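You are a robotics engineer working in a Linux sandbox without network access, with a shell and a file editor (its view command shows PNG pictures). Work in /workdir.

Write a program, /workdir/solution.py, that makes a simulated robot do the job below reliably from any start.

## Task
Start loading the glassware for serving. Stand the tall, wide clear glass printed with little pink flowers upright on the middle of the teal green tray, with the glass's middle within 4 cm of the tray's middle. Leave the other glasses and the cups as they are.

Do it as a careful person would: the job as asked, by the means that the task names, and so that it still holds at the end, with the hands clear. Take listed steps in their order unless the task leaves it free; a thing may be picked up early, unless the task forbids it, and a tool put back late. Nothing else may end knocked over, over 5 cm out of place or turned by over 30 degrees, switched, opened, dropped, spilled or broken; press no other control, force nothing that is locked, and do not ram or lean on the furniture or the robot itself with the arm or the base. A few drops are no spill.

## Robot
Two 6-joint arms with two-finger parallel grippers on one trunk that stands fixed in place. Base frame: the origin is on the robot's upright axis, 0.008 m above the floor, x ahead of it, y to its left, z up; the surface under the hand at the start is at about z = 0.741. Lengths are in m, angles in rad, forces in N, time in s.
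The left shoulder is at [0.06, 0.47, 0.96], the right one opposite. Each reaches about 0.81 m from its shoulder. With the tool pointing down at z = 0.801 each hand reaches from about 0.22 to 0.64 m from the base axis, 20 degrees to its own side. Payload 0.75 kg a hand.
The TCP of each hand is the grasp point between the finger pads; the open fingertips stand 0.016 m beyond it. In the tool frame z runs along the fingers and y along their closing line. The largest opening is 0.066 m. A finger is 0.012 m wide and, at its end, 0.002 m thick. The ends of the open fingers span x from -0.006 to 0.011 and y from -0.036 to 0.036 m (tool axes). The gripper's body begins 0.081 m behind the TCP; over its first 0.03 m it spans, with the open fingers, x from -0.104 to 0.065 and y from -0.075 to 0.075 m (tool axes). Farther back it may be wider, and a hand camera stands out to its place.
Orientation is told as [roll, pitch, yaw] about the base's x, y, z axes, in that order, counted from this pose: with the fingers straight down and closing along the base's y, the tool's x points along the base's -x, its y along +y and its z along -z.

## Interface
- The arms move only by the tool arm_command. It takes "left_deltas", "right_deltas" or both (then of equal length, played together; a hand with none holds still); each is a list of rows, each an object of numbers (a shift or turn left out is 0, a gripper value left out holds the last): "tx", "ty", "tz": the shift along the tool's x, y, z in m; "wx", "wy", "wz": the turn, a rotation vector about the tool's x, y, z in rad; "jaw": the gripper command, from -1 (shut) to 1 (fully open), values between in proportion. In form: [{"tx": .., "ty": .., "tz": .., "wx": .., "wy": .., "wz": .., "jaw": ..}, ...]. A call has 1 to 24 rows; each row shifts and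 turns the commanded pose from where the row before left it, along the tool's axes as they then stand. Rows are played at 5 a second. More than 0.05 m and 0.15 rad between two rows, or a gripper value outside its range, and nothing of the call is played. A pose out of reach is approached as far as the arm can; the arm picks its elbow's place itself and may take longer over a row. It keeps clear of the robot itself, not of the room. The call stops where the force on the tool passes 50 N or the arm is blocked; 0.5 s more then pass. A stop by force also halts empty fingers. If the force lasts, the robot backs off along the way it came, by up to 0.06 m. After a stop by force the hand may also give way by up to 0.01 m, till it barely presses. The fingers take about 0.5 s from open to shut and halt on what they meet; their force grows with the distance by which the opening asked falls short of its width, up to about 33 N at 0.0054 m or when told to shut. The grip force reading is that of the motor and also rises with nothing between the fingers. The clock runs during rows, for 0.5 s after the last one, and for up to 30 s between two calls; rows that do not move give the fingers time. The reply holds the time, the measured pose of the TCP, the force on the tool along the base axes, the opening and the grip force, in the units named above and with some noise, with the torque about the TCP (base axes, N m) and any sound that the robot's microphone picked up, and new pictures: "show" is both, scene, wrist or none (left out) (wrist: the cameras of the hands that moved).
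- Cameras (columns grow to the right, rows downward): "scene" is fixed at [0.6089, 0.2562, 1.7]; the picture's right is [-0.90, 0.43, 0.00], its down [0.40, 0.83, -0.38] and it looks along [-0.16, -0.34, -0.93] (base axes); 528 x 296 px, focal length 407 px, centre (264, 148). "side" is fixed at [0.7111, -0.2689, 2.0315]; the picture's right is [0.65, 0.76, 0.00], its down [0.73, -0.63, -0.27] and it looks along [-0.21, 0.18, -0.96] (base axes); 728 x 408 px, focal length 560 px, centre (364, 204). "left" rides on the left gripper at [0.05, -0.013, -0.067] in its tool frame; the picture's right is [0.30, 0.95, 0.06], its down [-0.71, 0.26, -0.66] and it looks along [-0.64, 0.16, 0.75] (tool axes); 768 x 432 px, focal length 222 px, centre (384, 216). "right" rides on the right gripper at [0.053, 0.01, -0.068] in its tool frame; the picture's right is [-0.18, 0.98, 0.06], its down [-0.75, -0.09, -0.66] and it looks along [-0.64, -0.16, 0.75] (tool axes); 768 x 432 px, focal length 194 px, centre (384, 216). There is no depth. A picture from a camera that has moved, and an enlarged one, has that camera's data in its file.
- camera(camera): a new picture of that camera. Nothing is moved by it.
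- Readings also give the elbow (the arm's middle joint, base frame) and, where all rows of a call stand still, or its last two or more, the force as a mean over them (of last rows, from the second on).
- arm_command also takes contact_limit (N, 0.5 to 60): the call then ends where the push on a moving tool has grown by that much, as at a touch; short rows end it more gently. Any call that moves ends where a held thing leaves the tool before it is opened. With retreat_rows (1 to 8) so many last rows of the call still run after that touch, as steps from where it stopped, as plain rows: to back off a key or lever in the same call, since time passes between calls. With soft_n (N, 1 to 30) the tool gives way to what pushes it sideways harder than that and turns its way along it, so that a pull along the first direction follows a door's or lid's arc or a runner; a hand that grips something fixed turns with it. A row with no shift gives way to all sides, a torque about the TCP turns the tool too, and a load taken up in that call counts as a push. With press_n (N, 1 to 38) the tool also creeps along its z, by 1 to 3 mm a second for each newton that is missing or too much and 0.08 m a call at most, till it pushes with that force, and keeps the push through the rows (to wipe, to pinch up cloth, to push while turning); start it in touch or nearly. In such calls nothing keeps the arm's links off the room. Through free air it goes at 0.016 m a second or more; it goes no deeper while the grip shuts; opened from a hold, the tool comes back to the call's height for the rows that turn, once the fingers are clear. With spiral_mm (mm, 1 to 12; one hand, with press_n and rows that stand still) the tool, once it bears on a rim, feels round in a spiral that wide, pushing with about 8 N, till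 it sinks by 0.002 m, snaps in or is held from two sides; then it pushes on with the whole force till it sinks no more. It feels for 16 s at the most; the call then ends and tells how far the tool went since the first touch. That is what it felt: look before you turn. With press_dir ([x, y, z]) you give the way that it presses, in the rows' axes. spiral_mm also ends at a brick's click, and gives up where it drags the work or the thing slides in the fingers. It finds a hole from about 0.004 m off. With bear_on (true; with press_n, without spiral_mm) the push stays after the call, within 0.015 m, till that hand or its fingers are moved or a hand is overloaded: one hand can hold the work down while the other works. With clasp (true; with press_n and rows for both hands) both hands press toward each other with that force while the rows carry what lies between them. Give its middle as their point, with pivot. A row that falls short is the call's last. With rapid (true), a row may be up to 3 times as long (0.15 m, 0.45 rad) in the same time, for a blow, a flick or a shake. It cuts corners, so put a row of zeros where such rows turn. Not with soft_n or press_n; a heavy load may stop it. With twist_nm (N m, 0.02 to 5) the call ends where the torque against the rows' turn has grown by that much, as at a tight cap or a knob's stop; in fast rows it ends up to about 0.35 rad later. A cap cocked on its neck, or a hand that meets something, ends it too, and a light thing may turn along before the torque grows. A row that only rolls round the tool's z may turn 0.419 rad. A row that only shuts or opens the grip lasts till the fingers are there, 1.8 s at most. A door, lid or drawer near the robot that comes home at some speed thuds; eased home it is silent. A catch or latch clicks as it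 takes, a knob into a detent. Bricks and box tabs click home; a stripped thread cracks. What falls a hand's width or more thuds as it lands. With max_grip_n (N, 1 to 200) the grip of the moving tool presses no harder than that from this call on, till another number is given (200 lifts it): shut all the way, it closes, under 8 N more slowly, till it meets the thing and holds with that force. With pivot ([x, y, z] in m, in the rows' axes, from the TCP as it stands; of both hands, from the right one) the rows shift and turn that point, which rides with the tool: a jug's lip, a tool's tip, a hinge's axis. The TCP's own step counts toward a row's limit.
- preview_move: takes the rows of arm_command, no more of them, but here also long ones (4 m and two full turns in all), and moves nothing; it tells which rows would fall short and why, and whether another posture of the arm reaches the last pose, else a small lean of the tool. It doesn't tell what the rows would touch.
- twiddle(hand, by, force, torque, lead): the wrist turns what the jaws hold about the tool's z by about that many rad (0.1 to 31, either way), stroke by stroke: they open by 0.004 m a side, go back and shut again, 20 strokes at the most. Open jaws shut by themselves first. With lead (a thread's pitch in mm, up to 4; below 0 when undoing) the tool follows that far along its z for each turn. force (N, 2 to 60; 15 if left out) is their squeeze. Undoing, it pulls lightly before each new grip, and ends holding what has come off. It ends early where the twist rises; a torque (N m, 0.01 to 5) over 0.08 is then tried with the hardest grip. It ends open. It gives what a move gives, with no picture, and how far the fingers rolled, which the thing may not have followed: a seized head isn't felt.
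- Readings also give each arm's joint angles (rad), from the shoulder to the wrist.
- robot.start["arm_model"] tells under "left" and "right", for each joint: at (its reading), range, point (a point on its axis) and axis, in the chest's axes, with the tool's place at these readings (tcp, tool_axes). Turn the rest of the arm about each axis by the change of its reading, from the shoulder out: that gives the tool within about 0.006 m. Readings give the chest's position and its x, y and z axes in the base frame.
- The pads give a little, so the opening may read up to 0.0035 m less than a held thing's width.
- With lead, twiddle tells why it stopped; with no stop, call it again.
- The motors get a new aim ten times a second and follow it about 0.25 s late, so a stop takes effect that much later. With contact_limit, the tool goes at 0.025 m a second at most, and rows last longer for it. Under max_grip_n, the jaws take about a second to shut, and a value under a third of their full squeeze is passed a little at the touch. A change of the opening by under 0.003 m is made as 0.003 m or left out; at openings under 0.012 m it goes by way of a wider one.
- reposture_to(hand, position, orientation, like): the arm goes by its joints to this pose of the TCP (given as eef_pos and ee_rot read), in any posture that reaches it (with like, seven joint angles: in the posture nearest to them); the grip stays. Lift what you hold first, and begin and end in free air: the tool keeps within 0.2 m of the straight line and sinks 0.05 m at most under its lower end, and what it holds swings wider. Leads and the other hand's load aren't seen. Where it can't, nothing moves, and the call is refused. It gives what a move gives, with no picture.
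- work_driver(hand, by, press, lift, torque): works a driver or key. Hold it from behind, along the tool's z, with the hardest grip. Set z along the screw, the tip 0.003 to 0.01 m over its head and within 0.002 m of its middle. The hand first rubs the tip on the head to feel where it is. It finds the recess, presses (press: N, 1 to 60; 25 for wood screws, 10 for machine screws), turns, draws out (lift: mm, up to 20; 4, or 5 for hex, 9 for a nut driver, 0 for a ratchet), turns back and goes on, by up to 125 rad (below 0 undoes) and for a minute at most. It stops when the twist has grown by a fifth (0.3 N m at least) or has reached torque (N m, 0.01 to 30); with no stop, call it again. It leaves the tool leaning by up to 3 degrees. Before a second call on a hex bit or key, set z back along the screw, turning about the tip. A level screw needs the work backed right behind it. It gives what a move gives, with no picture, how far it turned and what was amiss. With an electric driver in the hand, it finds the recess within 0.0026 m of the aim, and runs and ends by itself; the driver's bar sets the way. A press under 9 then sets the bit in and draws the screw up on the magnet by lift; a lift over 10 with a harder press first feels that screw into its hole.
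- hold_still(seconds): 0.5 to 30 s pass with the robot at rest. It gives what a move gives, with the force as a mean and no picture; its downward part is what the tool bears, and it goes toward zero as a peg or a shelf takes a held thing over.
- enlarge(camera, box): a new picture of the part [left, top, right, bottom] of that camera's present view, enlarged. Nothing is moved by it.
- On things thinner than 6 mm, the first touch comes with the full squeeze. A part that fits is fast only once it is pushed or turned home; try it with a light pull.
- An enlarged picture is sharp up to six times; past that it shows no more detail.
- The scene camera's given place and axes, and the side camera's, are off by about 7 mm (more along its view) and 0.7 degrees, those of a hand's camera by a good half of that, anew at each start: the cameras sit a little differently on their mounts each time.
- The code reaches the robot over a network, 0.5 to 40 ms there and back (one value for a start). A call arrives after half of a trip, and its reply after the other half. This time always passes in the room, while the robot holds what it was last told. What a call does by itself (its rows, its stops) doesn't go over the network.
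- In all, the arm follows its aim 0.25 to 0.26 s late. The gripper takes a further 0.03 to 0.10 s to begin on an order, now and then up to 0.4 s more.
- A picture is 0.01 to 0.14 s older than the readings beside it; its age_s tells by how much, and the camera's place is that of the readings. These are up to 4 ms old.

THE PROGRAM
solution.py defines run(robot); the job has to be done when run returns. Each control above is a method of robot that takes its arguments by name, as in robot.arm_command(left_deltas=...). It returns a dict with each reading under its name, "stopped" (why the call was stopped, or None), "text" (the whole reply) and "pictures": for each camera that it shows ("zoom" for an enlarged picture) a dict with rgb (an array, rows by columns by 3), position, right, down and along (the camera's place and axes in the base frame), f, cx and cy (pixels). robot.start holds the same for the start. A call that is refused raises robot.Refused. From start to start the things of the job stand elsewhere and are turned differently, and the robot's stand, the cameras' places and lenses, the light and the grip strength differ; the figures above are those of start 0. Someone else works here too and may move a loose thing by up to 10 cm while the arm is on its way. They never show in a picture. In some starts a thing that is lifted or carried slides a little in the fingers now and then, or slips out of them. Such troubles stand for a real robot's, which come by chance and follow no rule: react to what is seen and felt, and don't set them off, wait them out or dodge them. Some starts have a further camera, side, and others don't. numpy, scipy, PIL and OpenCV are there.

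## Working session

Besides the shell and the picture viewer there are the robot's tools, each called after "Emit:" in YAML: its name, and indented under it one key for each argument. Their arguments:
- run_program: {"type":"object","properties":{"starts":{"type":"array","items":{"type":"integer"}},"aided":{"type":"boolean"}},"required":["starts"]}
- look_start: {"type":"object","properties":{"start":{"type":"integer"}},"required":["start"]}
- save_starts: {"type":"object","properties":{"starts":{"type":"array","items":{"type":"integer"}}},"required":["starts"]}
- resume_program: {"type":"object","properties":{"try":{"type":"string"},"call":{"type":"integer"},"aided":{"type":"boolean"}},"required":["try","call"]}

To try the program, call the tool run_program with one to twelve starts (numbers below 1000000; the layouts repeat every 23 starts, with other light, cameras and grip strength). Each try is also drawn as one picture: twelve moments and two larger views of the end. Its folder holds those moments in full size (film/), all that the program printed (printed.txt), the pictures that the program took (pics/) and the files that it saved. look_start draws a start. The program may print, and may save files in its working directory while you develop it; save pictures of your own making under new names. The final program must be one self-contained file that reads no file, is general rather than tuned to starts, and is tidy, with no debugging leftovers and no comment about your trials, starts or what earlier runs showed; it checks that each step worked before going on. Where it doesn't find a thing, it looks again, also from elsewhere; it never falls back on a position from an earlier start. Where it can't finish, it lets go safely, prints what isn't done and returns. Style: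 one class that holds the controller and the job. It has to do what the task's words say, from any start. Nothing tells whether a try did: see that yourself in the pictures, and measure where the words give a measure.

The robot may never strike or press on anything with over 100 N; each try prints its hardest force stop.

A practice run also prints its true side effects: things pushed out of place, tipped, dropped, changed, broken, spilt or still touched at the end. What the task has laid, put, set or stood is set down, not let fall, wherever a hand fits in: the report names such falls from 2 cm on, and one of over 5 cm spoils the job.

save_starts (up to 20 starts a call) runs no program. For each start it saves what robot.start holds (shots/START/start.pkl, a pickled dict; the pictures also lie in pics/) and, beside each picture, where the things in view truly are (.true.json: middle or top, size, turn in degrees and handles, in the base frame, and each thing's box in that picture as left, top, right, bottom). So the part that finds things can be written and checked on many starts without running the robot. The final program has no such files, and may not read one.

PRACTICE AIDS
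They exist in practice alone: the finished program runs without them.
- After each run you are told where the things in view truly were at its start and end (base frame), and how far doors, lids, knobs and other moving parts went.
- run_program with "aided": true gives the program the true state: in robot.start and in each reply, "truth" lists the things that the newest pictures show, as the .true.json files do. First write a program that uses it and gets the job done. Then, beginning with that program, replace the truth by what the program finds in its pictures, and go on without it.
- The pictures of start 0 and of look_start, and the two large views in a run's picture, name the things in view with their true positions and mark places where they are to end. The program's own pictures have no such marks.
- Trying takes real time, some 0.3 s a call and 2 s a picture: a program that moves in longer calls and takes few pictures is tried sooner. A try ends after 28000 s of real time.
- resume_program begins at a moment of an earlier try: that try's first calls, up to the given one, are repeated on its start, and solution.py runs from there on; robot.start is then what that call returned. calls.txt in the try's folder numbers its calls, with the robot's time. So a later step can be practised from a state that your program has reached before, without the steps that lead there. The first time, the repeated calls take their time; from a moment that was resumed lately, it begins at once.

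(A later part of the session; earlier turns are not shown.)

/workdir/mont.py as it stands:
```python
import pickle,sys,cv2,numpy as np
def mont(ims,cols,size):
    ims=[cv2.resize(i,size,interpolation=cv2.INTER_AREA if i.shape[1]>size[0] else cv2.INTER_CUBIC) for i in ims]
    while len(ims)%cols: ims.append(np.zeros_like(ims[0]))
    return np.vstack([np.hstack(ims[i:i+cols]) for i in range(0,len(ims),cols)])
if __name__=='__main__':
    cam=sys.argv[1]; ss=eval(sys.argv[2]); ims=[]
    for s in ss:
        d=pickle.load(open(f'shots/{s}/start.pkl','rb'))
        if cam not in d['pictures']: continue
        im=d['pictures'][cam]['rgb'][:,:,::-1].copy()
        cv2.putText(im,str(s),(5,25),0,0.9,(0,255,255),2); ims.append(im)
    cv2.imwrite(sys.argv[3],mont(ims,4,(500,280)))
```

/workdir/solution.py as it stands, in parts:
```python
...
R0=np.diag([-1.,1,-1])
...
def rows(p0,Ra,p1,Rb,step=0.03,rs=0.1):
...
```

View /workdir/v/a.png

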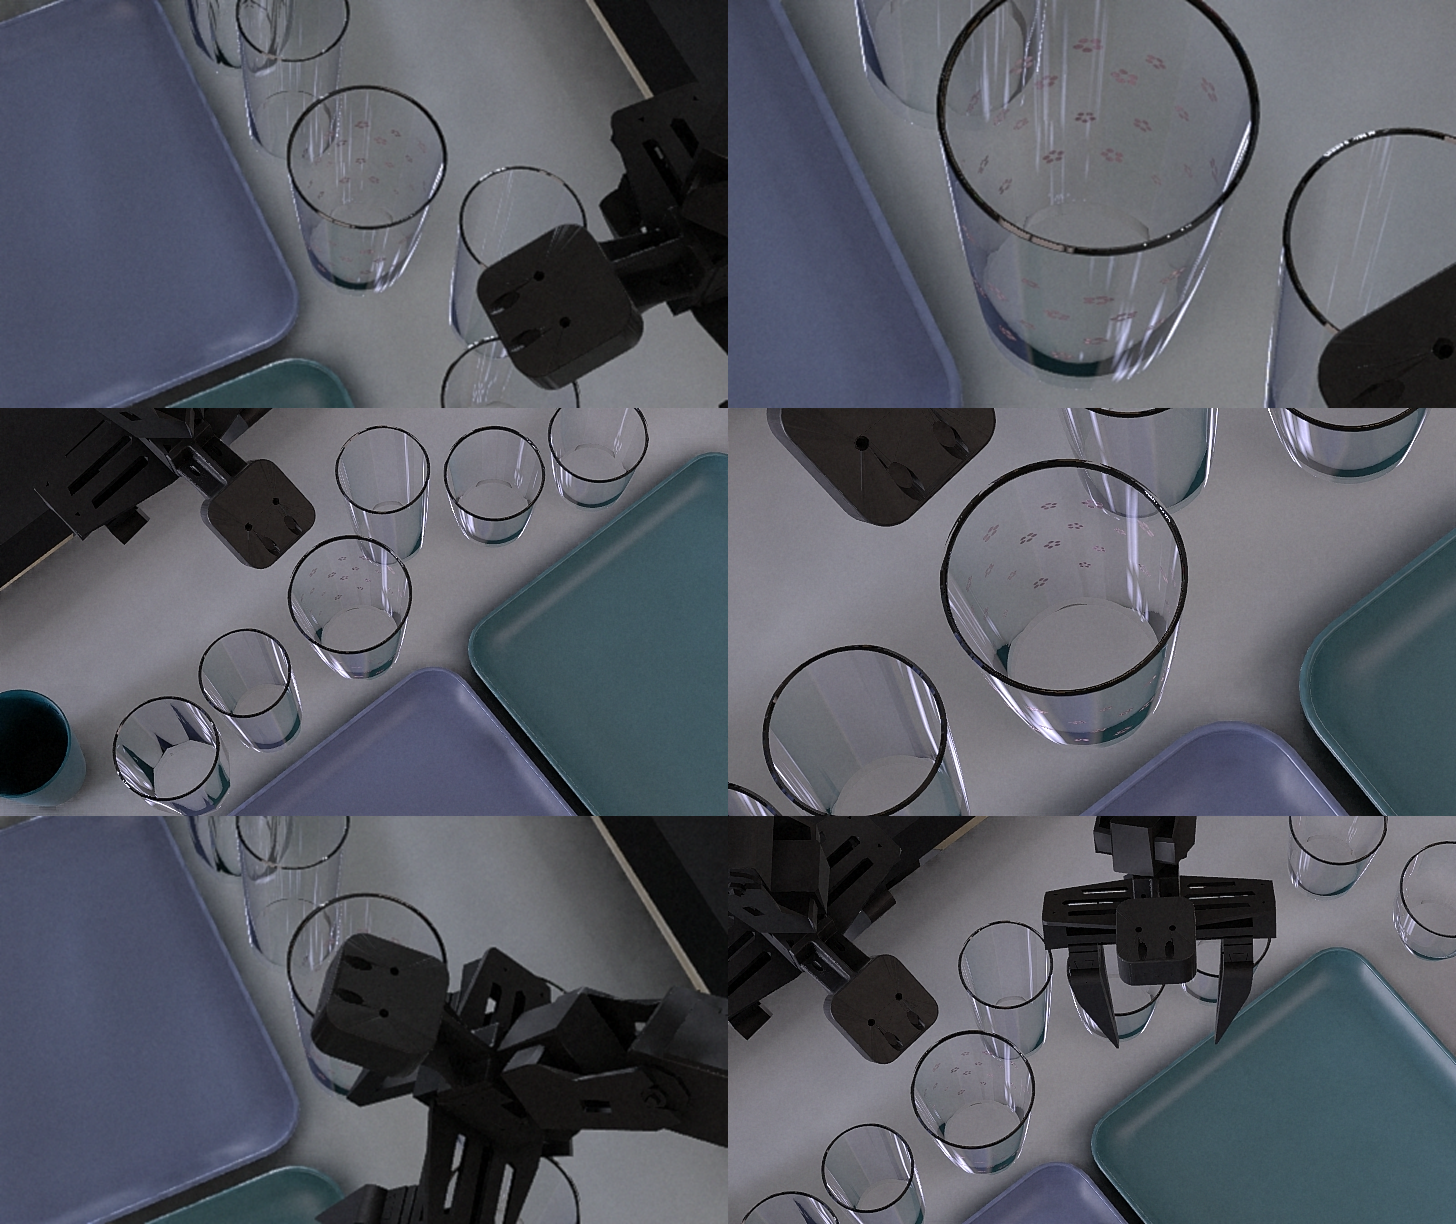

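View /workdir/v/b.png

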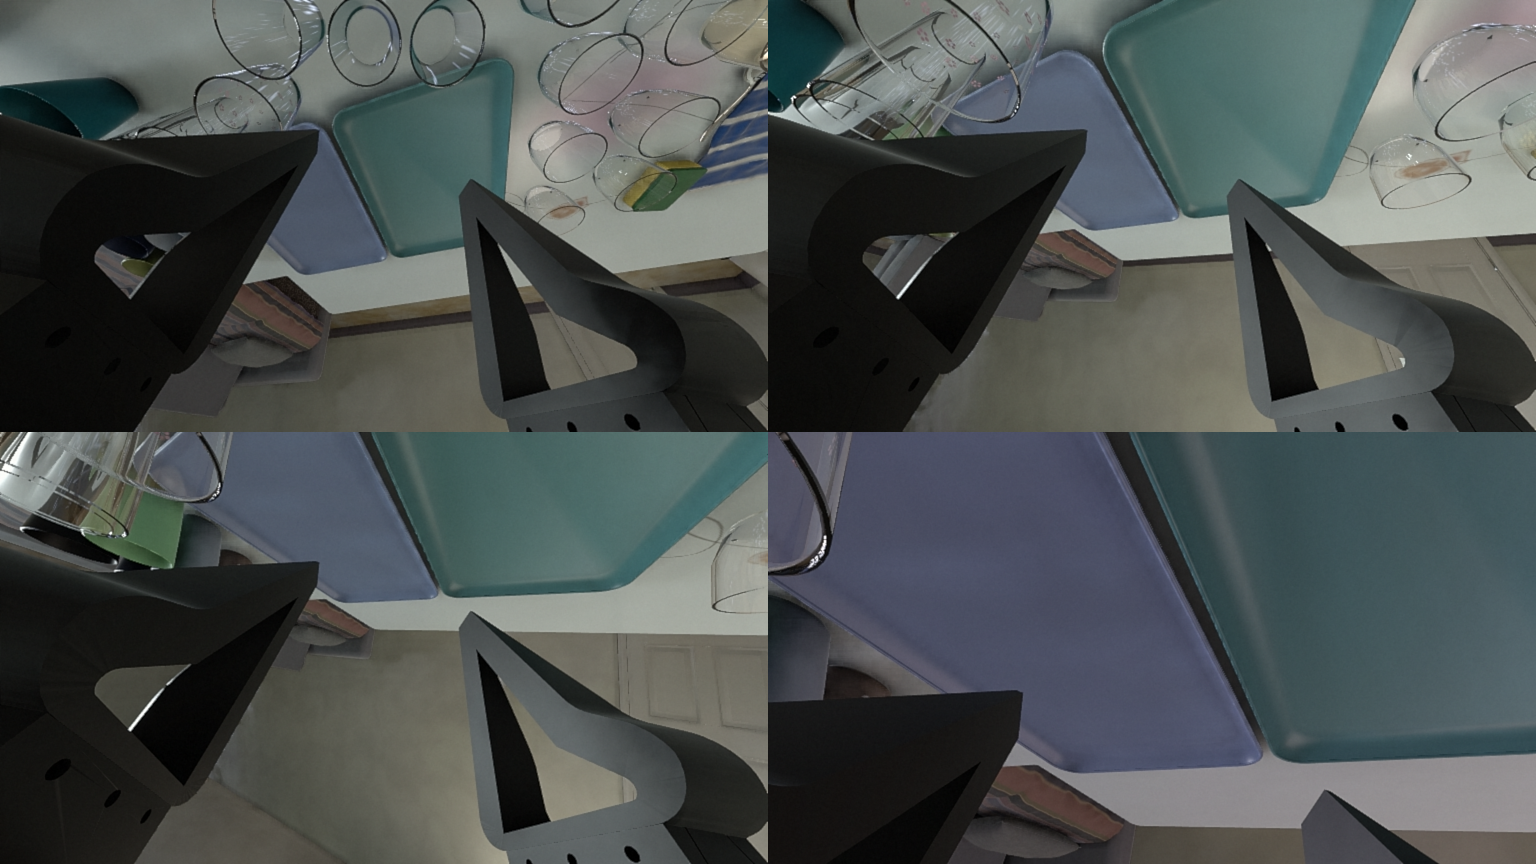

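```bash
cd /workdir; df -h . | tail -1; mkdir -p dev; cat > dev/motion0.py <<'E'
import numpy as np, cv2, pickle
from types import SimpleNamespace as Record
from scipy.spatial.transform import Rotation
UP=np.array([0,0,1.]); TOOL_DOWN=np.diag([-1.,1,-1]); HANDS=('left','right')
def turn(v): return Rotation.from_rotvec(v).as_matrix()
def turn_of(R): return Rotation.from_matrix(R).as_rotvec()
def wrap(a): return (a+np.pi)%(2*np.pi)-np.pi
def norm(v): return np.linalg.norm(v,axis=-1)
def tool_axes(heading,lean=0.,roll=0.): return Rotation.from_euler('yxz',[-lean,roll,heading]).as_matrix()@TOOL_DOWN
def project(c,p):
    d=np.asarray(p)-c['position']; z=d@c['along']
    return np.stack([c['cx']+c['f']*(d@c['right'])/z, c['cy']+c['f']*(d@c['down'])/z],-1)
TAPER=0.085; DEPTH=0.012
class Job:
    def __init__(s,robot):
        s.robot=robot; s.now=robot.start
        s.fixed={k:v for k,v in robot.start['pictures'].items() if k not in HANDS}
        chest=np.array(robot.start['chest position']); m=robot.start['arm_model']
        s.shoulder={h:chest+m[h]['point'][1] for h in HANDS}
        p=np.array(m['left']['point']); s.upper=norm(p[3]-p[1]); s.fore=norm(p[5]-p[3]); s.hand_len=norm(m['left']['tcp']-p[5])
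        s.eye={}
        for h in HANDS:
            q,R=s.pose(h); s.eye[h]=(robot.start['pictures'][h]['position']-q)@R
    def pose(s,h): return np.array(s.now[h+'_eef_pos']),Rotation.from_euler('xyz',s.now[h+'_ee_rot']).as_matrix()@TOOL_DOWN
    def bearing(s,h,p):
        d=p[:2]-s.shoulder[h][:2]; return np.arctan2(d[1],d[0])
    def links(s,h,p,R):
        w=p-s.hand_len*R[:,2]; d=w-s.shoulder[h]; L=norm(d); a=s.bearing(h,w)
        rise=np.arcsin(d[2]/L)+np.arccos(np.clip((s.upper**2+L*L-s.fore**2)/(2*s.upper*L),-1,1))
        e=s.shoulder[h]+s.upper*np.array([np.cos(a)*np.cos(rise),np.sin(a)*np.cos(rise),np.sin(rise)])
        return e,w
    def reaches(s,h,p,R):
        e,w=s.links(h,p,R)
        return 0.2<norm(w-s.shoulder[h])<s.upper+s.fore-0.014 and e[2]>s.shoulder[h][2]+0.06 and (w-e)@R[:,2]/s.fore<np.cos(0.25)
    def play(s,h,poses,jaw=None,**kw):
        p,R=s.pose(h); rows=[]
        for q,Q in poses:
            rows.append(dict(zip('tx ty tz wx wy wz'.split(),map(float,[*((q-p)@R),*turn_of(R.T@Q)])))); p,R=q,Q
        if jaw is not None: rows[0]['jaw']=jaw
        for i in range(0,len(rows),24):
            s.now=s.robot.arm_command(**{h+'_deltas':rows[i:i+24]},**kw)
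            if s.now['stopped']: return False
        return True
    def line(s,h,q,Q,step=0.02,pivot=np.zeros(3),**kw):
        p,R=s.pose(h); w=turn_of(Q@R.T); a=p+R@pivot; b=q+Q@pivot
        n=int(np.ceil(1.5*max(max(norm(q-p),norm(b-a))/step,norm(w)/min(0.12,5*step),0.1)))
        out=[]
        for t in np.arange(1,n+1)/n:
            t=t*t*(3-2*t); A=turn(w*t)@R; out.append((a+(b-a)*t-A@pivot,A))
        return s.play(h,out,**kw)
    def swing(s,h,q,Q,**kw):
        ends=[]
        for p,R in (s.pose(h),(q,Q)):
            w=p-s.hand_len*R[:,2]; a=s.bearing(h,w)
            ends.append((np.array([a,norm((w-s.shoulder[h])[:2]),w[2]]),turn(-a*UP)@R))
        (c0,R0),(c1,R1)=ends; w=turn_of(R1@R0.T); d=c1-c0
        n=int(np.ceil(1.5*max((abs(d[0])*0.65+norm(d[1:])+0.2*norm(w))/0.045,(abs(d[0])+norm(w))/0.13,0.1))); out=[]
        for t in np.arange(1,n+1)/n:
            t=t*t*(3-2*t); a,r,z=c0+d*t; A=turn(a*UP)@turn(w*t)@R0
            out.append((np.array([*(s.shoulder[h][:2]+r*np.array([np.cos(a),np.sin(a)])),z])+s.hand_len*A[:,2],A))
        return s.play(h,out,**kw)
    def settle(s,h,q,Q,tol=0.0015):
        for _ in range(4):
            p,R=s.pose(h)
            if norm(q-p)<tol: return True
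            s.line(h,q,Q)
    def park(s,h):
        best=None; p0,_=s.pose(h); own=1 if h=='left' else -1
        for a in np.radians(np.arange(-60,91,15))*own:
            p=np.array([*(s.shoulder[h][:2]+0.2*np.array([np.cos(a),np.sin(a)])),1.08]); R=tool_axes(a)
            e,w=s.links(h,p,R); pts=np.vstack([np.linspace(s.shoulder[h],e,5),np.linspace(e,w,5),np.linspace(w,p,4),p+R@[-0.07,0,-0.1]])
            cost=0.05*abs(a-s.bearing(h,p0))
            for name,c in s.fixed.items():
                H,W=c['rgb'].shape[:2]; u,v=np.meshgrid(np.linspace(-.8,.8,13),np.linspace(-.9,.9,9)); u=u.ravel();v=v.ravel()
                ray=c['along']+np.outer(u*W/2/c['f'],c['right'])+np.outer(v*H/2/c['f'],c['down']); ray/=norm(ray)[:,None]
                d=pts-c['position']; t=np.maximum(ray@d.T,0); gap=np.sqrt(np.maximum((d*d).sum(1)-t*t,0)).min(1)
                wt=np.exp(-(u*u*3+v*v)); cost+=(wt*(gap<0.07)).sum()/wt.sum()*3+10*max(0,0.2-norm(d).min())
            if best is None or cost<best[0]: best=(cost,p,R)
        s.swing(h,best[1],best[2])
    def pinch_pose(s,rim,radius,side,heading,lean):
        R=tool_axes(heading,lean,side*TAPER); flat=tool_axes(heading)
        return rim-side*(radius-TAPER*DEPTH)*flat[:,1]-DEPTH*UP,R
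    def body(s,h):
        b=[(*s.eye[h],0.012),(0.05,s.eye[h][1],-0.09,0.018),(-0.08,0,-0.1,0.03)]
        b+=[(0,y,-0.105,0.032) for y in (-0.05,0,0.05)]
        for k in (-1,1): b+=[(0.002,k*0.022,0.01,0.006),(0.002,k*0.024,-0.01,0.01),(0,k*0.028,-0.03,0.016),(0,k*0.036,-0.06,0.028)]
        return np.array(b)
    def plan(s,rim,radius,goal,others):
        best=None
        for h in HANDS:
            B=s.body(h)
            for side in (1,-1):
                for lean in np.radians([0,10,20,25,30,35,40,45,50,55]):
                    b=s.bearing(h,goal); out=np.array([np.cos(b),np.sin(b),0]); ends=[]
                    for short in np.arange(0,0.4,0.01):
                        g=np.array([*goal[:2],rim[2]])-short*out
                        for hd in b+np.radians(np.arange(-90,91,10)):
                            p,R=s.pinch_pose(g,radius,side,hd,lean)
                            if s.reaches(h,p,R) and s.reaches(h,p+0.035*UP,R): ends.append((hd,norm(p-s.hand_len*R[:,2]-s.shoulder[h])))
                        if ends: break
                    if not ends: continue
                    for off in np.radians(np.arange(-90,91,5)):
                        hd=s.bearing(h,rim)+off; p,R=s.pinch_pose(rim,radius,side,hd,lean)
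                        if not all(s.reaches(h,q,R) for q in (p,p+0.04*UP,p-0.12*R[:,2])): continue
                        P=p+B[:,:3]@R.T
                        dh=norm(P[:,None,:2]-others[None,:,:2])-others[:,2]; dz=P[:,None,2]-others[:,3]
                        clear=(np.hypot(np.maximum(dh,0),np.maximum(dz,0))+np.minimum(np.maximum(dh,dz),0)-B[:,3:]).min()
                        e=min(ends,key=lambda e:abs(e[0]-hd)*0.2+20*max(0,e[1]-0.56))
                        cost=100*short+150*max(0,0.025-clear)+lean+0.3*abs(off)+abs(e[0]-hd)*0.2+20*max(0,e[1]-0.56)+20*max(0,norm(p-s.hand_len*R[:,2]-s.shoulder[h])-0.56)
                        if best is None or cost<best.cost: best=Record(cost=cost,hand=h,side=side,lean=lean,heading=hd,end_heading=e[0],end=g,clear=clear,short=short)
        return best
E
cat > dev/rec.py <<'E'

class Rec:
    """Development recorder."""
    def __init__(s,robot,drop=()):
        import copy
        s.r=robot; s.start=dict(robot.start); s.Refused=robot.Refused; s.log=[]; s.truth=robot.start.get('truth'); s.notes=[]
        s.keep('start',{},robot.start)
        s.start['pictures']={k:v for k,v in robot.start['pictures'].items() if k not in drop}
    def keep(s,name,kw,r):
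        import cv2
        r=dict(r); r['pictures']={k:{**v,'rgb':cv2.imencode('.png',v['rgb'])[1]} for k,v in (r.get('pictures') or {}).items()}
        if r.get('truth'): s.truth=r['truth']
        s.log.append((name,kw,r))
    def note(s,*a): s.notes.append('[%d] '%(len(s.log)-1)+' '.join(map(str,a)))
    def __getattr__(s,name):
        def f(**kw):
            r=getattr(s.r,name)(**kw); s.keep(name,kw,r)
            if r.get('stopped'): s.note('STOPPED',r['stopped'])
            for k in r:
                if 'sound' in k or 'heard' in k: s.note('SOUND',k,r[k])
            return r
        return f
    def save(s):
        import pickle
        pickle.dump(s.log,open('log.pkl','wb')); open('notes.txt','w').write('\n'.join(s.notes)+'\n')
E
cat > dev/aided0.py <<'E'

def run(robot):
    rb=Rec(robot)
    try: go(rb)
    finally: rb.save()
def go(rb):
    np.set_printoptions(precision=4,suppress=True)
    J=Job(rb); known={}
    def look():
        T=[]
        for c in J.fixed: T+=rb.camera(camera=c)['truth']
        return T
    def zoom(cam,p,w):
        C=J.fixed[cam]; u=project(C,p); H,W=C['rgb'].shape[:2]; a=w/2*C['f']/((p-C['position'])@C['along']); b=a*H/W
        u=np.clip(u,[a,b],[W-a,H-b])
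        return rb.enlarge(camera=cam,box=[int(u[0]-a),int(u[1]-b),int(u[0]+a),int(u[1]+b)])
    def state(tag,h,pic=True):
        if pic: rb.camera(camera=h)
        g=[t for t in rb.truth if t['name']=='floral glass']; p,R=J.pose(h)
        rb.note(tag,'tcp',p,'F',J.now[h+'_ft_force'],'open',J.now[h+'_opening'],J.now[h+'_gripper_force'],*( (g[0]['centre'],g[0]['tilt'],g[0]['foot_top_z'],'rel',(np.array(g[0]['centre'])-p)@R) if g and pic else ()))
    for h in HANDS: J.park(h)
    for attempt in range(3):
        T=look()
        g=[t for t in T if t['name']=='floral glass'][0]; goal=np.array([t for t in T if t['name']=='tray green'][0]['top'])
        rim=np.array([*g['centre'][:2],g['foot_top_z'][1]]); radius=g['size'][1]/2-0.001
        for c in J.fixed: zoom(c,rim-0.04*UP,0.24); zoom(c,rim,0.5)
        others=np.array([[*t['centre'][:2],t['size'][0]/2,rim[2]+0.02] for t in T if ('glass' in t['name'] or 'cup' in t['name']) and t['name']!='floral glass'])
        P=J.plan(rim,radius,goal,others); h=P.hand
        rb.note('plan',h,P.side,np.degrees([P.lean,P.heading,P.end_heading]).round(),'clear %.3f short %.2f'%(P.clear,P.short),rim,goal)
        p,R=J.pinch_pose(rim,radius,P.side,P.heading,P.lean)
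        J.swing(h,p-0.12*R[:,2],R,jaw=0.2); state('far',h)
        J.line(h,p-0.06*R[:,2],R); J.settle(h,p-0.06*R[:,2],R); state('near',h)
        g2=[t for t in rb.truth if t['name']=='floral glass']
        if g2 and norm(np.array(g2[0]['centre'])-g['centre'])<0.003: break
        rb.note('MOVED'); J.line(h,p-0.12*R[:,2],R); J.park(h)
    J.line(h,p,R,step=0.012); J.settle(h,p,R); state('in',h); rb.note('want',p)
    J.play(h,[J.pose(h)],jaw=-1); state('shut',h)
    p,R=J.pose(h); pivot=(rim-p)@R
    J.line(h,p+0.04*UP,R,step=0.012); state('lift',h)
    J.settle(h,p+0.04*UP,R,0.003); state('lift',h)
    Q=turn((P.end_heading-P.heading)*UP)@R; q=P.end-Q@pivot
    J.line(h,q+0.04*UP,Q,step=0.025,pivot=pivot); state('carried',h)
    for c in J.fixed: rb.camera(camera=c); zoom(c,P.end,0.3)
    J.line(h,q+0.02*UP,Q,step=0.012); state('low',h)
    for i in range(11):
        p,R=J.pose(h); J.play(h,[(p-0.003*UP,R)]); state('down',h,pic=i%2==0)
    J.play(h,[J.pose(h)],jaw=0.2); state('open',h)
    p,R=J.pose(h); J.line(h,p-0.1*R[:,2],R,step=0.015); state('out',h)
    J.park(h); look()
    for c in J.fixed: zoom(c,P.end-0.04*UP,0.24)
E
cat dev/motion0.py dev/rec.py dev/aided0.py > solution.py
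python3 - <<'E'
import pickle,numpy as np,sys
sys.path.insert(0,'/workdir/dev')
from motion0 import *
np.set_printoptions(precision=3,suppress=True)
E=[]
for s in range(40):
    d=pickle.load(open(f'/workdir/shots/{s}/start.pkl','rb')); J=Job(Record(start=d))
    for h in HANDS:
        p,R=J.pose(h); c=d['pictures'][h]; E.append([*J.eye[h],*(c['along']@R),*(c['right']@R),c['f']])
E=np.array(E);print(E.min(0));print(E.max(0));print(E.mean(0)); print(J.upper,J.fore,J.hand_len)
E
```

```text
/dev/vda        252G  1.6G   80G   2% /
[  0.043  -0.021  -0.073  -0.657  -0.219   0.746  -0.356   0.934  -0.105
 192.6  ]
[  0.058   0.02   -0.066  -0.501   0.228   0.851   0.35    0.99    0.095
 243.3  ]
[  0.051  -0.     -0.07   -0.579  -0.007   0.798   0.      0.962   0.007
 217.821]
0.30580904172375284 0.30003119837776876 0.1997128188174209
```

Emit:
run_program:
  starts: [0,17]
  aided: true

```text
start 0: the program ran to its end; ended at 51 s after 61 calls; force stops 0; side effects: glass floral tipped; picture: runs/004_start0/film.png
truly, at the start (base frame, m): floral glass middle [0.387, -0.098, 0.809], turned 28.0 degrees; tray green top [0.638, 0.086, 0.745], turned 88.0 degrees; short glass middle [0.399, 0.133, 0.788], turned 95.0 degrees; short glass middle [0.372, 0.052, 0.788], turned 104.0 degrees; plain highball glass middle [0.332, -0.022, 0.813], turned -21.0 degrees; slim glass middle [0.388, -0.193, 0.815], turned -21.0 degrees; short glass middle [0.388, 0.264, 0.788], turned 74.0 degrees; faceted glass middle [0.39, -0.268, 0.805], turned 54.0 degrees; plastic cup middle [0.312, -0.348, 0.795], turned -130.0 degrees; dimpled glass middle [0.487, 0.294, 0.784], turned 104.0 degrees; short glass middle [0.312, 0.381, 0.788], turned 104.0 degrees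; mint plastic cup middle [0.454, -0.367, 0.795], turned -111.0 degrees; dimpled glass middle [0.465, 0.391, 0.784], turned 104.0 degrees; dimpled glass middle [0.596, 0.292, 0.784], turned 23.0 degrees; tray middle [0.638, 0.086, 0.752], turned 88.0 degrees; plastic cup middle [0.421, -0.462, 0.795], turned -71.0 degrees
truly, at the end (base frame, m): floral glass middle [0.691, 0.044, 0.783], turned 34.0 degrees; tray green top [0.638, 0.086, 0.745], turned 88.0 degrees; plastic cup middle [0.312, -0.348, 0.795], turned -130.0 degrees; short glass middle [0.312, 0.381, 0.788], turned 104.0 degrees; dimpled glass middle [0.404, 0.479, 0.784], turned 79.0 degrees; faceted glass middle [0.39, -0.268, 0.805], turned 54.0 degrees; slim glass middle [0.388, -0.194, 0.815], turned -21.0 degrees; short glass middle [0.388, 0.264, 0.788], turned 74.0 degrees; dimpled glass middle [0.465, 0.391, 0.784], turned 104.0 degrees; coaster middle [0.283, 0.593, 0.744], turned 98.0 degrees; mint plastic cup middle [0.454, -0.367, 0.795], turned -111.0 degrees; plastic cup middle [0.421, -0.462, 0.795], turned -71.0 degrees; dimpled glass middle [0.506, 0.492, 0.784], turned 54.0 degrees; dimpled glass middle [0.487, 0.294, 0.784], turned 104.0 degrees; water jug middle [0.311, 0.734, 0.831], turned 59.0 degrees; coaster middle [0.427, 0.594, 0.744], turned 89.0 degrees

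start 17: the program crashed; ended at 7 s after 8 calls; force stops 0; side effects: none; picture: runs/004_start17/film.png
truly, at the start (base frame, m): floral glass middle [0.336, 0.858, 0.827], turned 121.0 degrees; tray green top [0.13, 1.093, 0.765], turned -180.0 degrees; plain highball glass middle [0.26, 0.797, 0.832], turned 72.0 degrees
truly, at the end (base frame, m): floral glass middle [0.336, 0.858, 0.827], turned 121.0 degrees; tray green top [0.13, 1.093, 0.765], turned -180.0 degrees
Traceback (most recent call last):
  File "solution.py", line 140, in run
    try: go(rb)
         ~~^^^^
  File "solution.py", line 164, in go
    P=J.plan(rim,radius,goal,others); h=P.hand
  File "solution.py", line 106, in plan
    dh=norm(P[:,None,:2]-others[None,:,:2])-others[:,2]; dz=P[:,None,2]-others[:,3]
                         ~~~~~~^^^^^^^^^^^
IndexError: too many indices for array: array is 1-dimensional, but 2 were indexed
```

```bash
cd /workdir; cat runs/004_start0/notes.txt
```

```text
[8] plan left -1 [ 45. -95. -34.] clear 0.016 short 0.00 [ 0.387 -0.098  0.877] [0.638 0.086 0.745]
[11] far tcp [ 0.4374 -0.0176  0.9497] F [-19.5, 14.3, -2.2] open 0.04 0.1 [0.387, -0.098, 0.809] 0 [0.741, 0.877] rel [ 0.0411 -0.03    0.1619]
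[14] near tcp [ 0.4365 -0.0605  0.9082] F [-19.0, 18.5, -0.1] open 0.04 0.0 [0.387, -0.098, 0.809] 0 [0.741, 0.877] rel [ 0.0435 -0.0369  0.1022]
[20] in tcp [ 0.4305 -0.0999  0.8701] F [-15.0, 17.6, 15.1] open 0.04 0.1 [0.386, -0.105, 0.81] 3 [0.739, 0.881] rel [ 0.0384 -0.0391  0.0512]
[20] want [ 0.4283 -0.1017  0.865 ]
[22] shut tcp [ 0.4253 -0.1017  0.8635] F [-4.7, 5.0, 13.6] open 0.0058 33.0 [0.374, -0.112, 0.814] 18 [0.73, 0.898] rel [ 0.0275 -0.045   0.049 ]
[24] lift tcp [ 0.4219 -0.096   0.8648] F [-9.6, 9.8, -2.8] open 0.0051 33.2 [0.372, -0.105, 0.814] 16 [0.731, 0.896] rel [ 0.0269 -0.0426  0.0511]
[27] lift tcp [ 0.4246 -0.1016  0.9034] F [8.5, -9.2, -7.2] open 0.005 33.1 [0.378, -0.115, 0.85] 21 [0.767, 0.933] rel [ 0.0279 -0.0394  0.0536]
[29] carried tcp [0.6572 0.1149 0.9317] F [-12.8, 5.9, 0.4] open 0.005 32.6 [0.644, 0.064, 0.885] 26 [0.8, 0.971] rel [ 0.0264 -0.0433  0.0487]
[35] low tcp [0.6614 0.1193 0.8849] F [-24.4, 11.4, -0.6] open 0.005 33.3 [0.647, 0.07, 0.837] 24 [0.753, 0.921] rel [ 0.0263 -0.0441  0.0479]
[37] down tcp [0.6611 0.1194 0.8809] F [-21.4, 10.8, 1.0] open 0.005 33.1 [0.647, 0.07, 0.833] 24 [0.75, 0.917] rel [ 0.0258 -0.044   0.0483]
[38] down tcp [0.6615 0.1192 0.88  ] F [-12.2, 6.0, 2.4] open 0.005 32.9
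[40] down tcp [0.6627 0.1187 0.8805] F [3.4, -1.9, 5.5] open 0.005 32.6 [0.649, 0.069, 0.833] 24 [0.749, 0.917] rel [ 0.0257 -0.0442  0.048 ]
[41] down tcp [0.6629 0.1183 0.8773] F [5.0, -1.7, 4.2] open 0.005 33.0
[43] down tcp [0.6625 0.1187 0.8742] F [4.6, -2.6, 4.3] open 0.005 33.4 [0.649, 0.069, 0.827] 24 [0.743, 0.91] rel [ 0.0255 -0.044   0.0479]
[44] down tcp [0.6626 0.1185 0.8717] F [4.8, -2.4, 4.0] open 0.005 32.9
[46] down tcp [0.6628 0.1185 0.8678] F [4.2, -2.9, 4.5] open 0.005 33.2 [0.649, 0.068, 0.82] 24 [0.736, 0.904] rel [ 0.0258 -0.0447  0.0485]
[47] down tcp [0.6629 0.1183 0.8662] F [1.0, -0.3, 5.0] open 0.005 33.7
[49] down tcp [0.6635 0.1179 0.8659] F [-1.6, 0.3, 6.1] open 0.005 33.2 [0.65, 0.068, 0.819] 25 [0.734, 0.903] rel [ 0.0256 -0.0441  0.0476]
[50] down tcp [0.6646 0.1178 0.8655] F [-0.5, -0.3, 6.9] open 0.005 33.1
[52] down tcp [0.6653 0.1176 0.8646] F [4.9, -2.9, 7.8] open 0.0048 33.2 [0.652, 0.066, 0.819] 25 [0.733, 0.904] rel [ 0.0245 -0.0455  0.0474]
[54] open tcp [0.6648 0.1179 0.8603] F [2.3, -0.7, 4.0] open 0.0398 0.1 [0.652, 0.061, 0.819] 23 [0.736, 0.901] rel [ 0.0192 -0.0502  0.0471]
[56] out tcp [0.6063 0.1626 0.9021] F [20.0, -10.3, -4.6] open 0.0398 0.0 [0.691, 0.044, 0.783] 84 [0.718, 0.848] rel [-0.0142 -0.0402  0.1833]
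```

View /workdir/runs/004_start0/film.png

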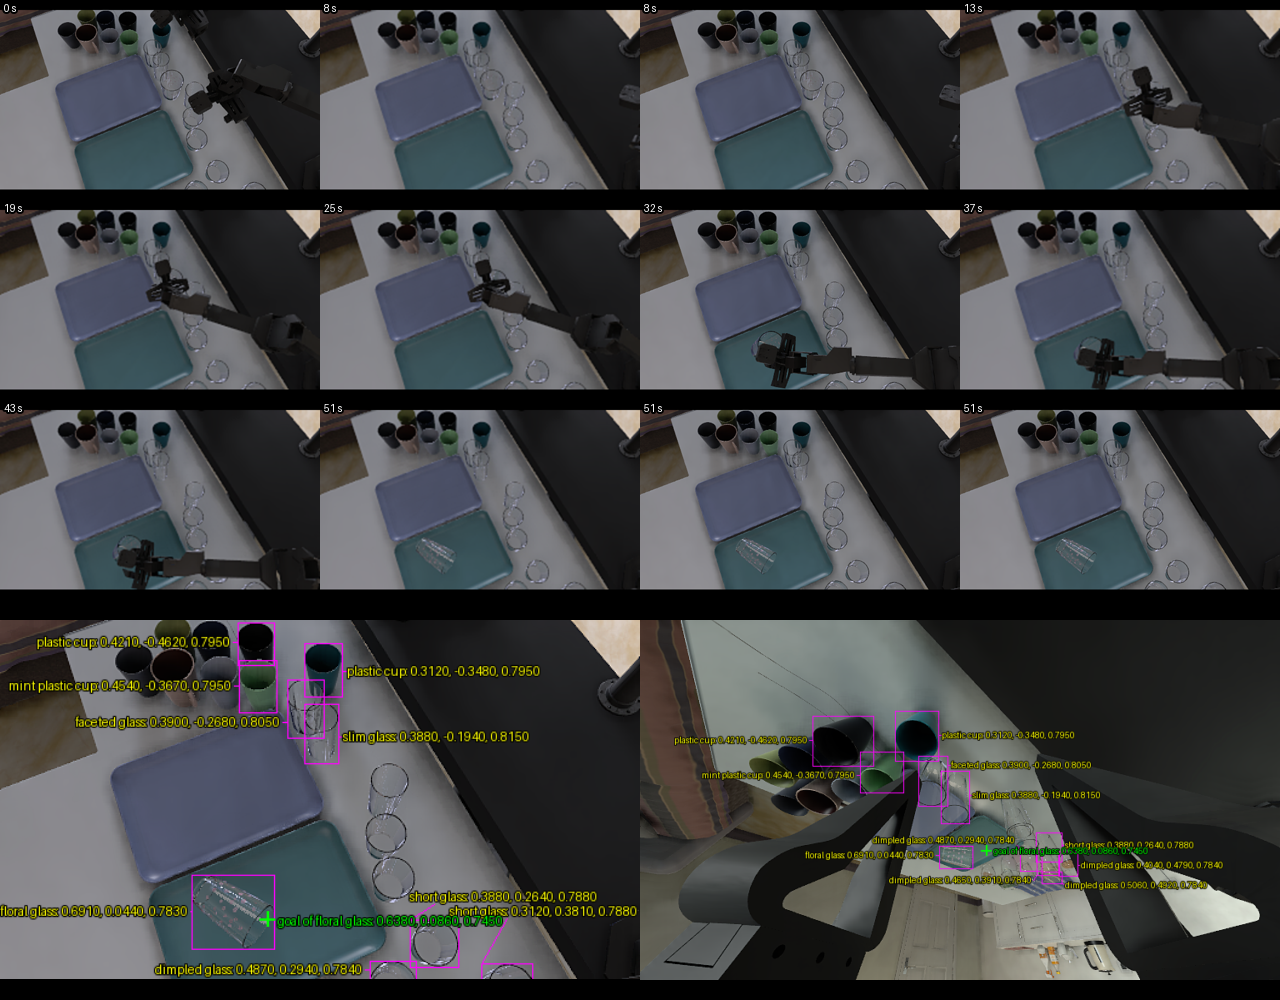

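```bash
cd /workdir; cat > lg.py <<'E'
import pickle,cv2,numpy as np,sys
from mont import mont
def load(run):
    L=pickle.load(open(f'/workdir/runs/{run}/log.pkl','rb'))
    return L
def pic(e,name=None):
    P=e[2]['pictures']; v=dict(P[name] if name else next(iter(P.values()))); v['rgb']=cv2.imdecode(v['rgb'],1); return v
if __name__=='__main__':
    L=load(sys.argv[1]); ims=[]
    for i in eval(sys.argv[2]):
        if not L[i][2]['pictures']: continue
        im=pic(L[i])['rgb'][:,:,::-1].copy(); im=(255*(im/255.)**0.7).astype(np.uint8); cv2.putText(im,str(i),(5,25),0,0.9,(0,255,255),2); ims.append(im)
    c=int(sys.argv[3]) if len(sys.argv)>3 else 2
    cv2.imwrite('v/a.png',mont(ims,c,(1400//c,788//c)))
E
python3 lg.py 004_start0 "[11,14,20,22,31,33]"
```

```text
(no output)
```

View /workdir/v/a.png

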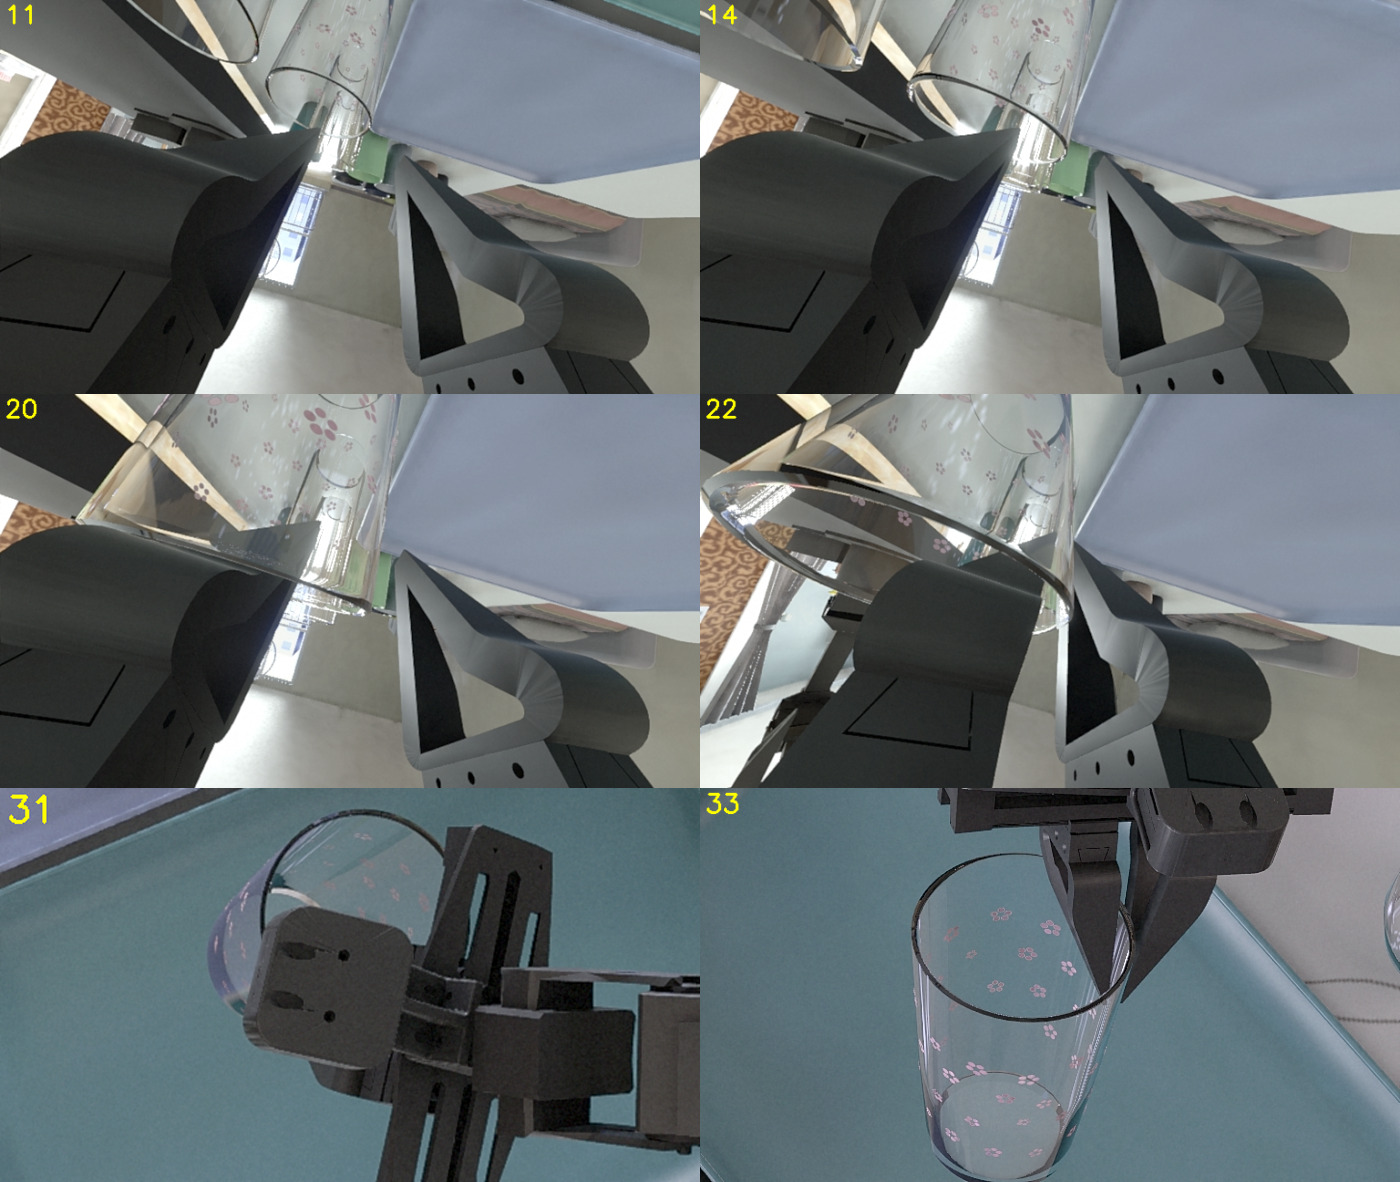

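```bash
cd /workdir; cat > dev/kin.py <<'E'
import numpy as np
from scipy.spatial.transform import Rotation
def turn(v): return Rotation.from_rotvec(v).as_matrix()
def turn_of(R): return Rotation.from_matrix(R).as_rotvec()
def fk(m,chest,q):
    R=np.eye(3); t=np.array(chest,float); ax=[];pt=[]
    for a,p,d in zip(np.array(m['axis']),np.array(m['point']),np.array(q)-m['at']):
        ax.append(R@a); pt.append(R@p+t); T=turn(a*d); t=t+R@(p-T@p); R=R@T
    p=R@m['tcp']+t; ax=np.array(ax)
    return p,R@np.array(m['tool_axes']).T,np.vstack([np.cross(ax,p-np.array(pt)).T,ax.T])
def ik(m,chest,p,R,q):
    q=np.array(q,float)
    for _ in range(30):
        a,A,J=fk(m,chest,q); q+=np.linalg.solve(J.T@J+1e-5*np.eye(7),J.T@np.r_[p-a,turn_of(R@A.T)])
    return q
E
cat > band.py <<'E'
import sys; sys.path.insert(0,'dev')
from kin import *; from lg import load
np.set_printoptions(precision=1,suppress=True,linewidth=200)
L=load(sys.argv[1]); h=sys.argv[2] if len(sys.argv)>2 else 'left'
s=L[0][2]; m=s['arm_model'][h]; ch=s['chest position']; D=np.diag([-1.,1,-1])
pose=lambda r:(np.array(r[h+'_eef_pos']),Rotation.from_euler('xyz',r[h+'_ee_rot']).as_matrix()@D)
p,R=pose(s); q0=np.array(s[h+'_joint angles']); I=[0,1,3,4,5,6]
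for i,(n,kw,r) in enumerate(L):
    if n=='arm_command' and h+'_deltas' in kw:
        for w in kw[h+'_deltas']:
            p=p+R@[w.get(k,0) for k in('tx','ty','tz')]; R=R@turn([w.get(k,0) for k in('wx','wy','wz')])
        q=np.array(r[h+'_joint angles']); a,A=pose(r); f,F,J=fk(m,ch,q); qc=ik(m,ch,p,R,q)
        tau=J.T@np.r_[r[h+'_ft_force'],r[h+'_ft_torque']]
        print(i,len(kw[h+'_deltas']),'fk',round(np.linalg.norm(f-a)*1e3,1),'cmd-meas',((p-a)*1e3).round().astype(int),'dq',((qc-q)*1e3)[I].round().astype(int),'moved',((q-q0)*1e3)[I].round().astype(int),'tau',tau[I],'elb',q[3]); q0=q
E
python3 band.py 004_start0
```

```text
1 18 fk 0.5 cmd-meas [-1  2  0] dq [ 0 -4  3  2  8 -7] moved [ 132 -853  751   -2   82 -906] tau [-0.3 -0.1 -3.9 -0.4 -2.7  0. ] elb 1.99
9 24 fk 0.3 cmd-meas [ 3 -1 -3] dq [ -4  14 -15   2   6   0] moved [ -305  1098  -751   721  -654 -1140] tau [ 2.5  1.1  5.1 -0.8  3.5 -0. ] elb 1.239
10 5 fk 0.6 cmd-meas [ 1  0 -4] dq [-3 10 -5  5  0 -7] moved [ -28  122 -167   54   47  -68] tau [ 3.8  1.3  5.4 -0.7  4.2 -0. ] elb 1.072
12 5 fk 0.6 cmd-meas [ 0 -2 -3] dq [ 4 10 -7  0 -6  4] moved [  52  155 -142    0  -51   28] tau [ 2.9  0.7  4.9 -0.7  4.9 -0.1] elb 0.93
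13 1 fk 0.3 cmd-meas [-1 -2 -4] dq [  6   3   6  -5 -14   2] moved [  5   7 -14   0   0  11] tau [ 3.2  1.5  5.5 -0.6  4.9  0. ] elb 0.916
15 8 fk 0.2 cmd-meas [ -3  -1 -11] dq [ 5 15  4  1 -7 -8] moved [  62  169 -204  -40  -31   85] tau [ 3.  -1.3  3.2  0.   4.8 -0. ] elb 0.712
16 1 fk 0.8 cmd-meas [ -4   2 -17] dq [  3  13  24   4 -12 -16] moved [  1  13 -23   2  14   0] tau [ 2.5 -3.1  1.9  0.2  4.1  0. ] elb 0.689
17 1 fk 0.9 cmd-meas [ -5   5 -23] dq [  4  10  42  -4 -16 -24] moved [-1 -2  9 12 -6 -3] tau [-3.1 -9.9 -8.4  1.4 -4.   0.1] elb 0.698
18 1 fk 1.0 cmd-meas [ -6   6 -29] dq [  5  26  28 -17  -3 -17] moved [ -2 -16  28   5 -15 -14] tau [ -2.7 -10.5  -7.9   1.5  -3.    0.2] elb 0.726
19 1 fk 0.7 cmd-meas [ -9   4 -34] dq [  7  38  21 -10  -3 -20] moved [  0   5 -12 -22  17  12] tau [ 1.9 -7.7 -0.9  0.9  3.4  0.2] elb 0.714
21 1 fk 0.9 cmd-meas [ -3   6 -28] dq [  2  24  32 -13 -14 -32] moved [  5  14 -11   3  11  12] tau [ 1.1 -7.9 -3.3  1.5  1.1  0.2] elb 0.703
23 6 fk 0.2 cmd-meas [ 0 -1 11] dq [  2 -19   4   0  -1  -6] moved [  2   0 -24 -51  57  47] tau [ 1.6  2.8  3.4 -0.4  2.2  0.1] elb 0.679
25 3 fk 0.1 cmd-meas [ 2 -3 31] dq [  0 -47   4   9  -7  -3] moved [  0 -12 -28   6  18  23] tau [-0.1  6.3  3.5 -1.2  0.3 -0. ] elb 0.651
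26 2 fk 0.9 cmd-meas [ 2 -2 32] dq [ -1 -50   7  10 -13  -5] moved [ -2 -24  -7   8   3   5] tau [-1.4  4.2  0.8 -0.9 -1.7 -0.1] elb 0.644
28 20 fk 0.4 cmd-meas [3 2 1] dq [ -2   0   0 -15 -11  12] moved [-346 -210  326 -398 -496  763] tau [ 1.1  0.5  3.  -0.   2.4 -0. ] elb 0.97
34 7 fk 0.4 cmd-meas [2 1 0] dq [  0   1   2 -12  -9  10] moved [ -1  74   0 -33 -41   5] tau [ 1.6  2.1  5.9 -0.   3.6  0. ] elb 0.97
36 1 fk 0.6 cmd-meas [2 1 1] dq [  0  -3   5 -11 -16   6] moved [0 7 0 2 0 0] tau [ 1.   1.4  5.2 -0.1  3.5  0. ] elb 0.97
38 1 fk 0.7 cmd-meas [ 2  1 -1] dq [  0   1   7  -8 -16   5] moved [ 0  1  0  0 -6 -2] tau [ 0.8 -0.1  2.5 -0.1  2.1 -0.1] elb 0.97
39 1 fk 0.4 cmd-meas [ 0  2 -5] dq [  0   3  10 -10 -12   6] moved [  0   2   0   5 -10  -5] tau [ 0.1 -3.7 -2.8  0.  -0.8 -0.1] elb 0.97
41 1 fk 0.6 cmd-meas [ 0  2 -4] dq [  0   2  12 -11 -14   5] moved [ 0  5  0  4 -5 -2] tau [-0.6 -2.9 -2.5 -0.  -0.9 -0.1] elb 0.97
42 1 fk 0.4 cmd-meas [ 1  2 -4] dq [  0   4   6 -13  -9   6] moved [  0   2   9   5 -11  -5] tau [ 0.1 -3.  -2.6  0.1 -0.8 -0.1] elb 0.979
44 1 fk 0.4 cmd-meas [ 1  2 -5] dq [  0   4   8 -11 -12   5] moved [ 0  4  0  2 -3 -3] tau [-0.1 -2.8 -2.5 -0.  -0.8 -0.1] elb 0.979
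45 1 fk 0.9 cmd-meas [ 0  2 -4] dq [  0   1   8 -11 -12   5] moved [ 0  7  2  3 -7 -4] tau [ 0.4 -3.2 -2.6  0.1 -0.8 -0.1] elb 0.981
47 1 fk 0.7 cmd-meas [ 0  2 -5] dq [  0   3  10 -12 -14   4] moved [ 0  3  0  4 -4 -2] tau [-0.  -3.1 -1.9 -0.  -0.4 -0.1] elb 0.981
48 1 fk 1.1 cmd-meas [ 0  3 -8] dq [ -1   5  12 -11 -15   1] moved [ 1  2  0  3 -5 -1] tau [ 0.5 -3.6 -1.7  0.1 -0.1 -0.1] elb 0.981
50 1 fk 0.7 cmd-meas [ -1   3 -11] dq [  0   8  14 -12 -12   1] moved [-1  2  0  4 -9 -4] tau [ 0.5 -4.4 -2.4  0.2 -0.4 -0. ] elb 0.981
51 1 fk 0.1 cmd-meas [ -2   3 -13] dq [  0  11  14 -13  -9   2] moved [ 0  1  2  5 -9 -5] tau [ 0.1 -5.5 -4.2  0.2 -1.3 -0. ] elb 0.983
53 1 fk 0.1 cmd-meas [-2  3 -8] dq [  0   5  14 -13  -9   4] moved [ 0  6  0  0  0 -2] tau [-0.4 -2.9 -2.2  0.1 -0.8  0.1] elb 0.983
55 11 fk 0.3 cmd-meas [ 1  2 20] dq [  0 -39  12 -18  -9  10] moved [ -26 -309  413   85  -47 -105] tau [-0.4  2.  -3.8  0.1 -2.3 -0. ] elb 1.396
57 22 fk 0.4 cmd-meas [-2  0  3] dq [ 18  -8  -5 -14  12  15] moved [ -215 -1165   611  -378  1236   358] tau [-0.3  0.8 -0.8 -0.2 -1.7 -0. ] elb 2.007
```

```bash
cd /workdir; cat > dev/exp1.py <<'E'

def run(robot):
    rb=Rec(robot)
    try: go(rb)
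    finally: rb.save()
def go(rb):
    J=Job(rb); h='left'
    def zoom(cam,p,w):
        C=J.fixed[cam]; u=project(C,p); H,W=C['rgb'].shape[:2]; a=w/2*C['f']/((p-C['position'])@C['along']); b=a*H/W
        u=np.clip(u,[a,b],[W-a,H-b])
        return rb.enlarge(camera=cam,box=[int(u[0]-a),int(u[1]-b),int(u[0]+a),int(u[1]+b)])
    J.park('right')
    p=np.array([0.6,0.08,0.92]); R=tool_axes(-0.6,0.5)
    J.swing(h,p,R); rb.hold_still(seconds=1)
    def rel(d,n):
        t=np.array(d)@R/n
        J.now=rb.arm_command(left_deltas=[dict(tx=float(t[0]),ty=float(t[1]),tz=float(t[2]))]*n)
    z=R[:,2]; y=R[:,1]
    for d,n in [([0,0,0],3),(0.06*z,5),([0,0,0],1),([0,0,0],5),(0.04*UP,4),([0,0,0],1),([0,0,0],5),(-0.04*UP,4),([0,0,0],1),([0,0,0],5),(0.005*UP,1),(0.005*UP,1),(0.005*UP,1),(0.005*y,1),(-0.005*y,1),(-0.005*y,1),(-0.1*z,8),([0,0,0],1),([0,0,0],5),(0.06*z,5),(0.04*z,8),([0,0,0],5)]:
        rel(d,n)
    J.swing(h,np.array([0.6,0.1,0.98]),tool_axes(-0.6,1.45),jaw=-0.7)
    p,R=J.pose(h); zoom('side',p-0.07*R[:,2],0.4)
    J.line(h,p,R@turn([0,0,1.57])); p,R=J.pose(h)
    zoom('side',p-0.07*R[:,2],0.4); zoom('scene',p-0.07*R[:,2],0.4); zoom('scene',p-0.03*R[:,2],0.2); rb.camera(camera='left')
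    r=rb.preview_move(left_deltas=[dict(tz=0.02),dict(tz=0.3)]); rb.note({k:v for k,v in r.items() if k!='truth'})
    r=rb.preview_move(left_deltas=[dict(tz=0.02)]); rb.note({k:v for k,v in r.items() if k!='truth'})
E
cat dev/motion0.py dev/rec.py dev/exp1.py > solution.py
```

```text
(no output)
```

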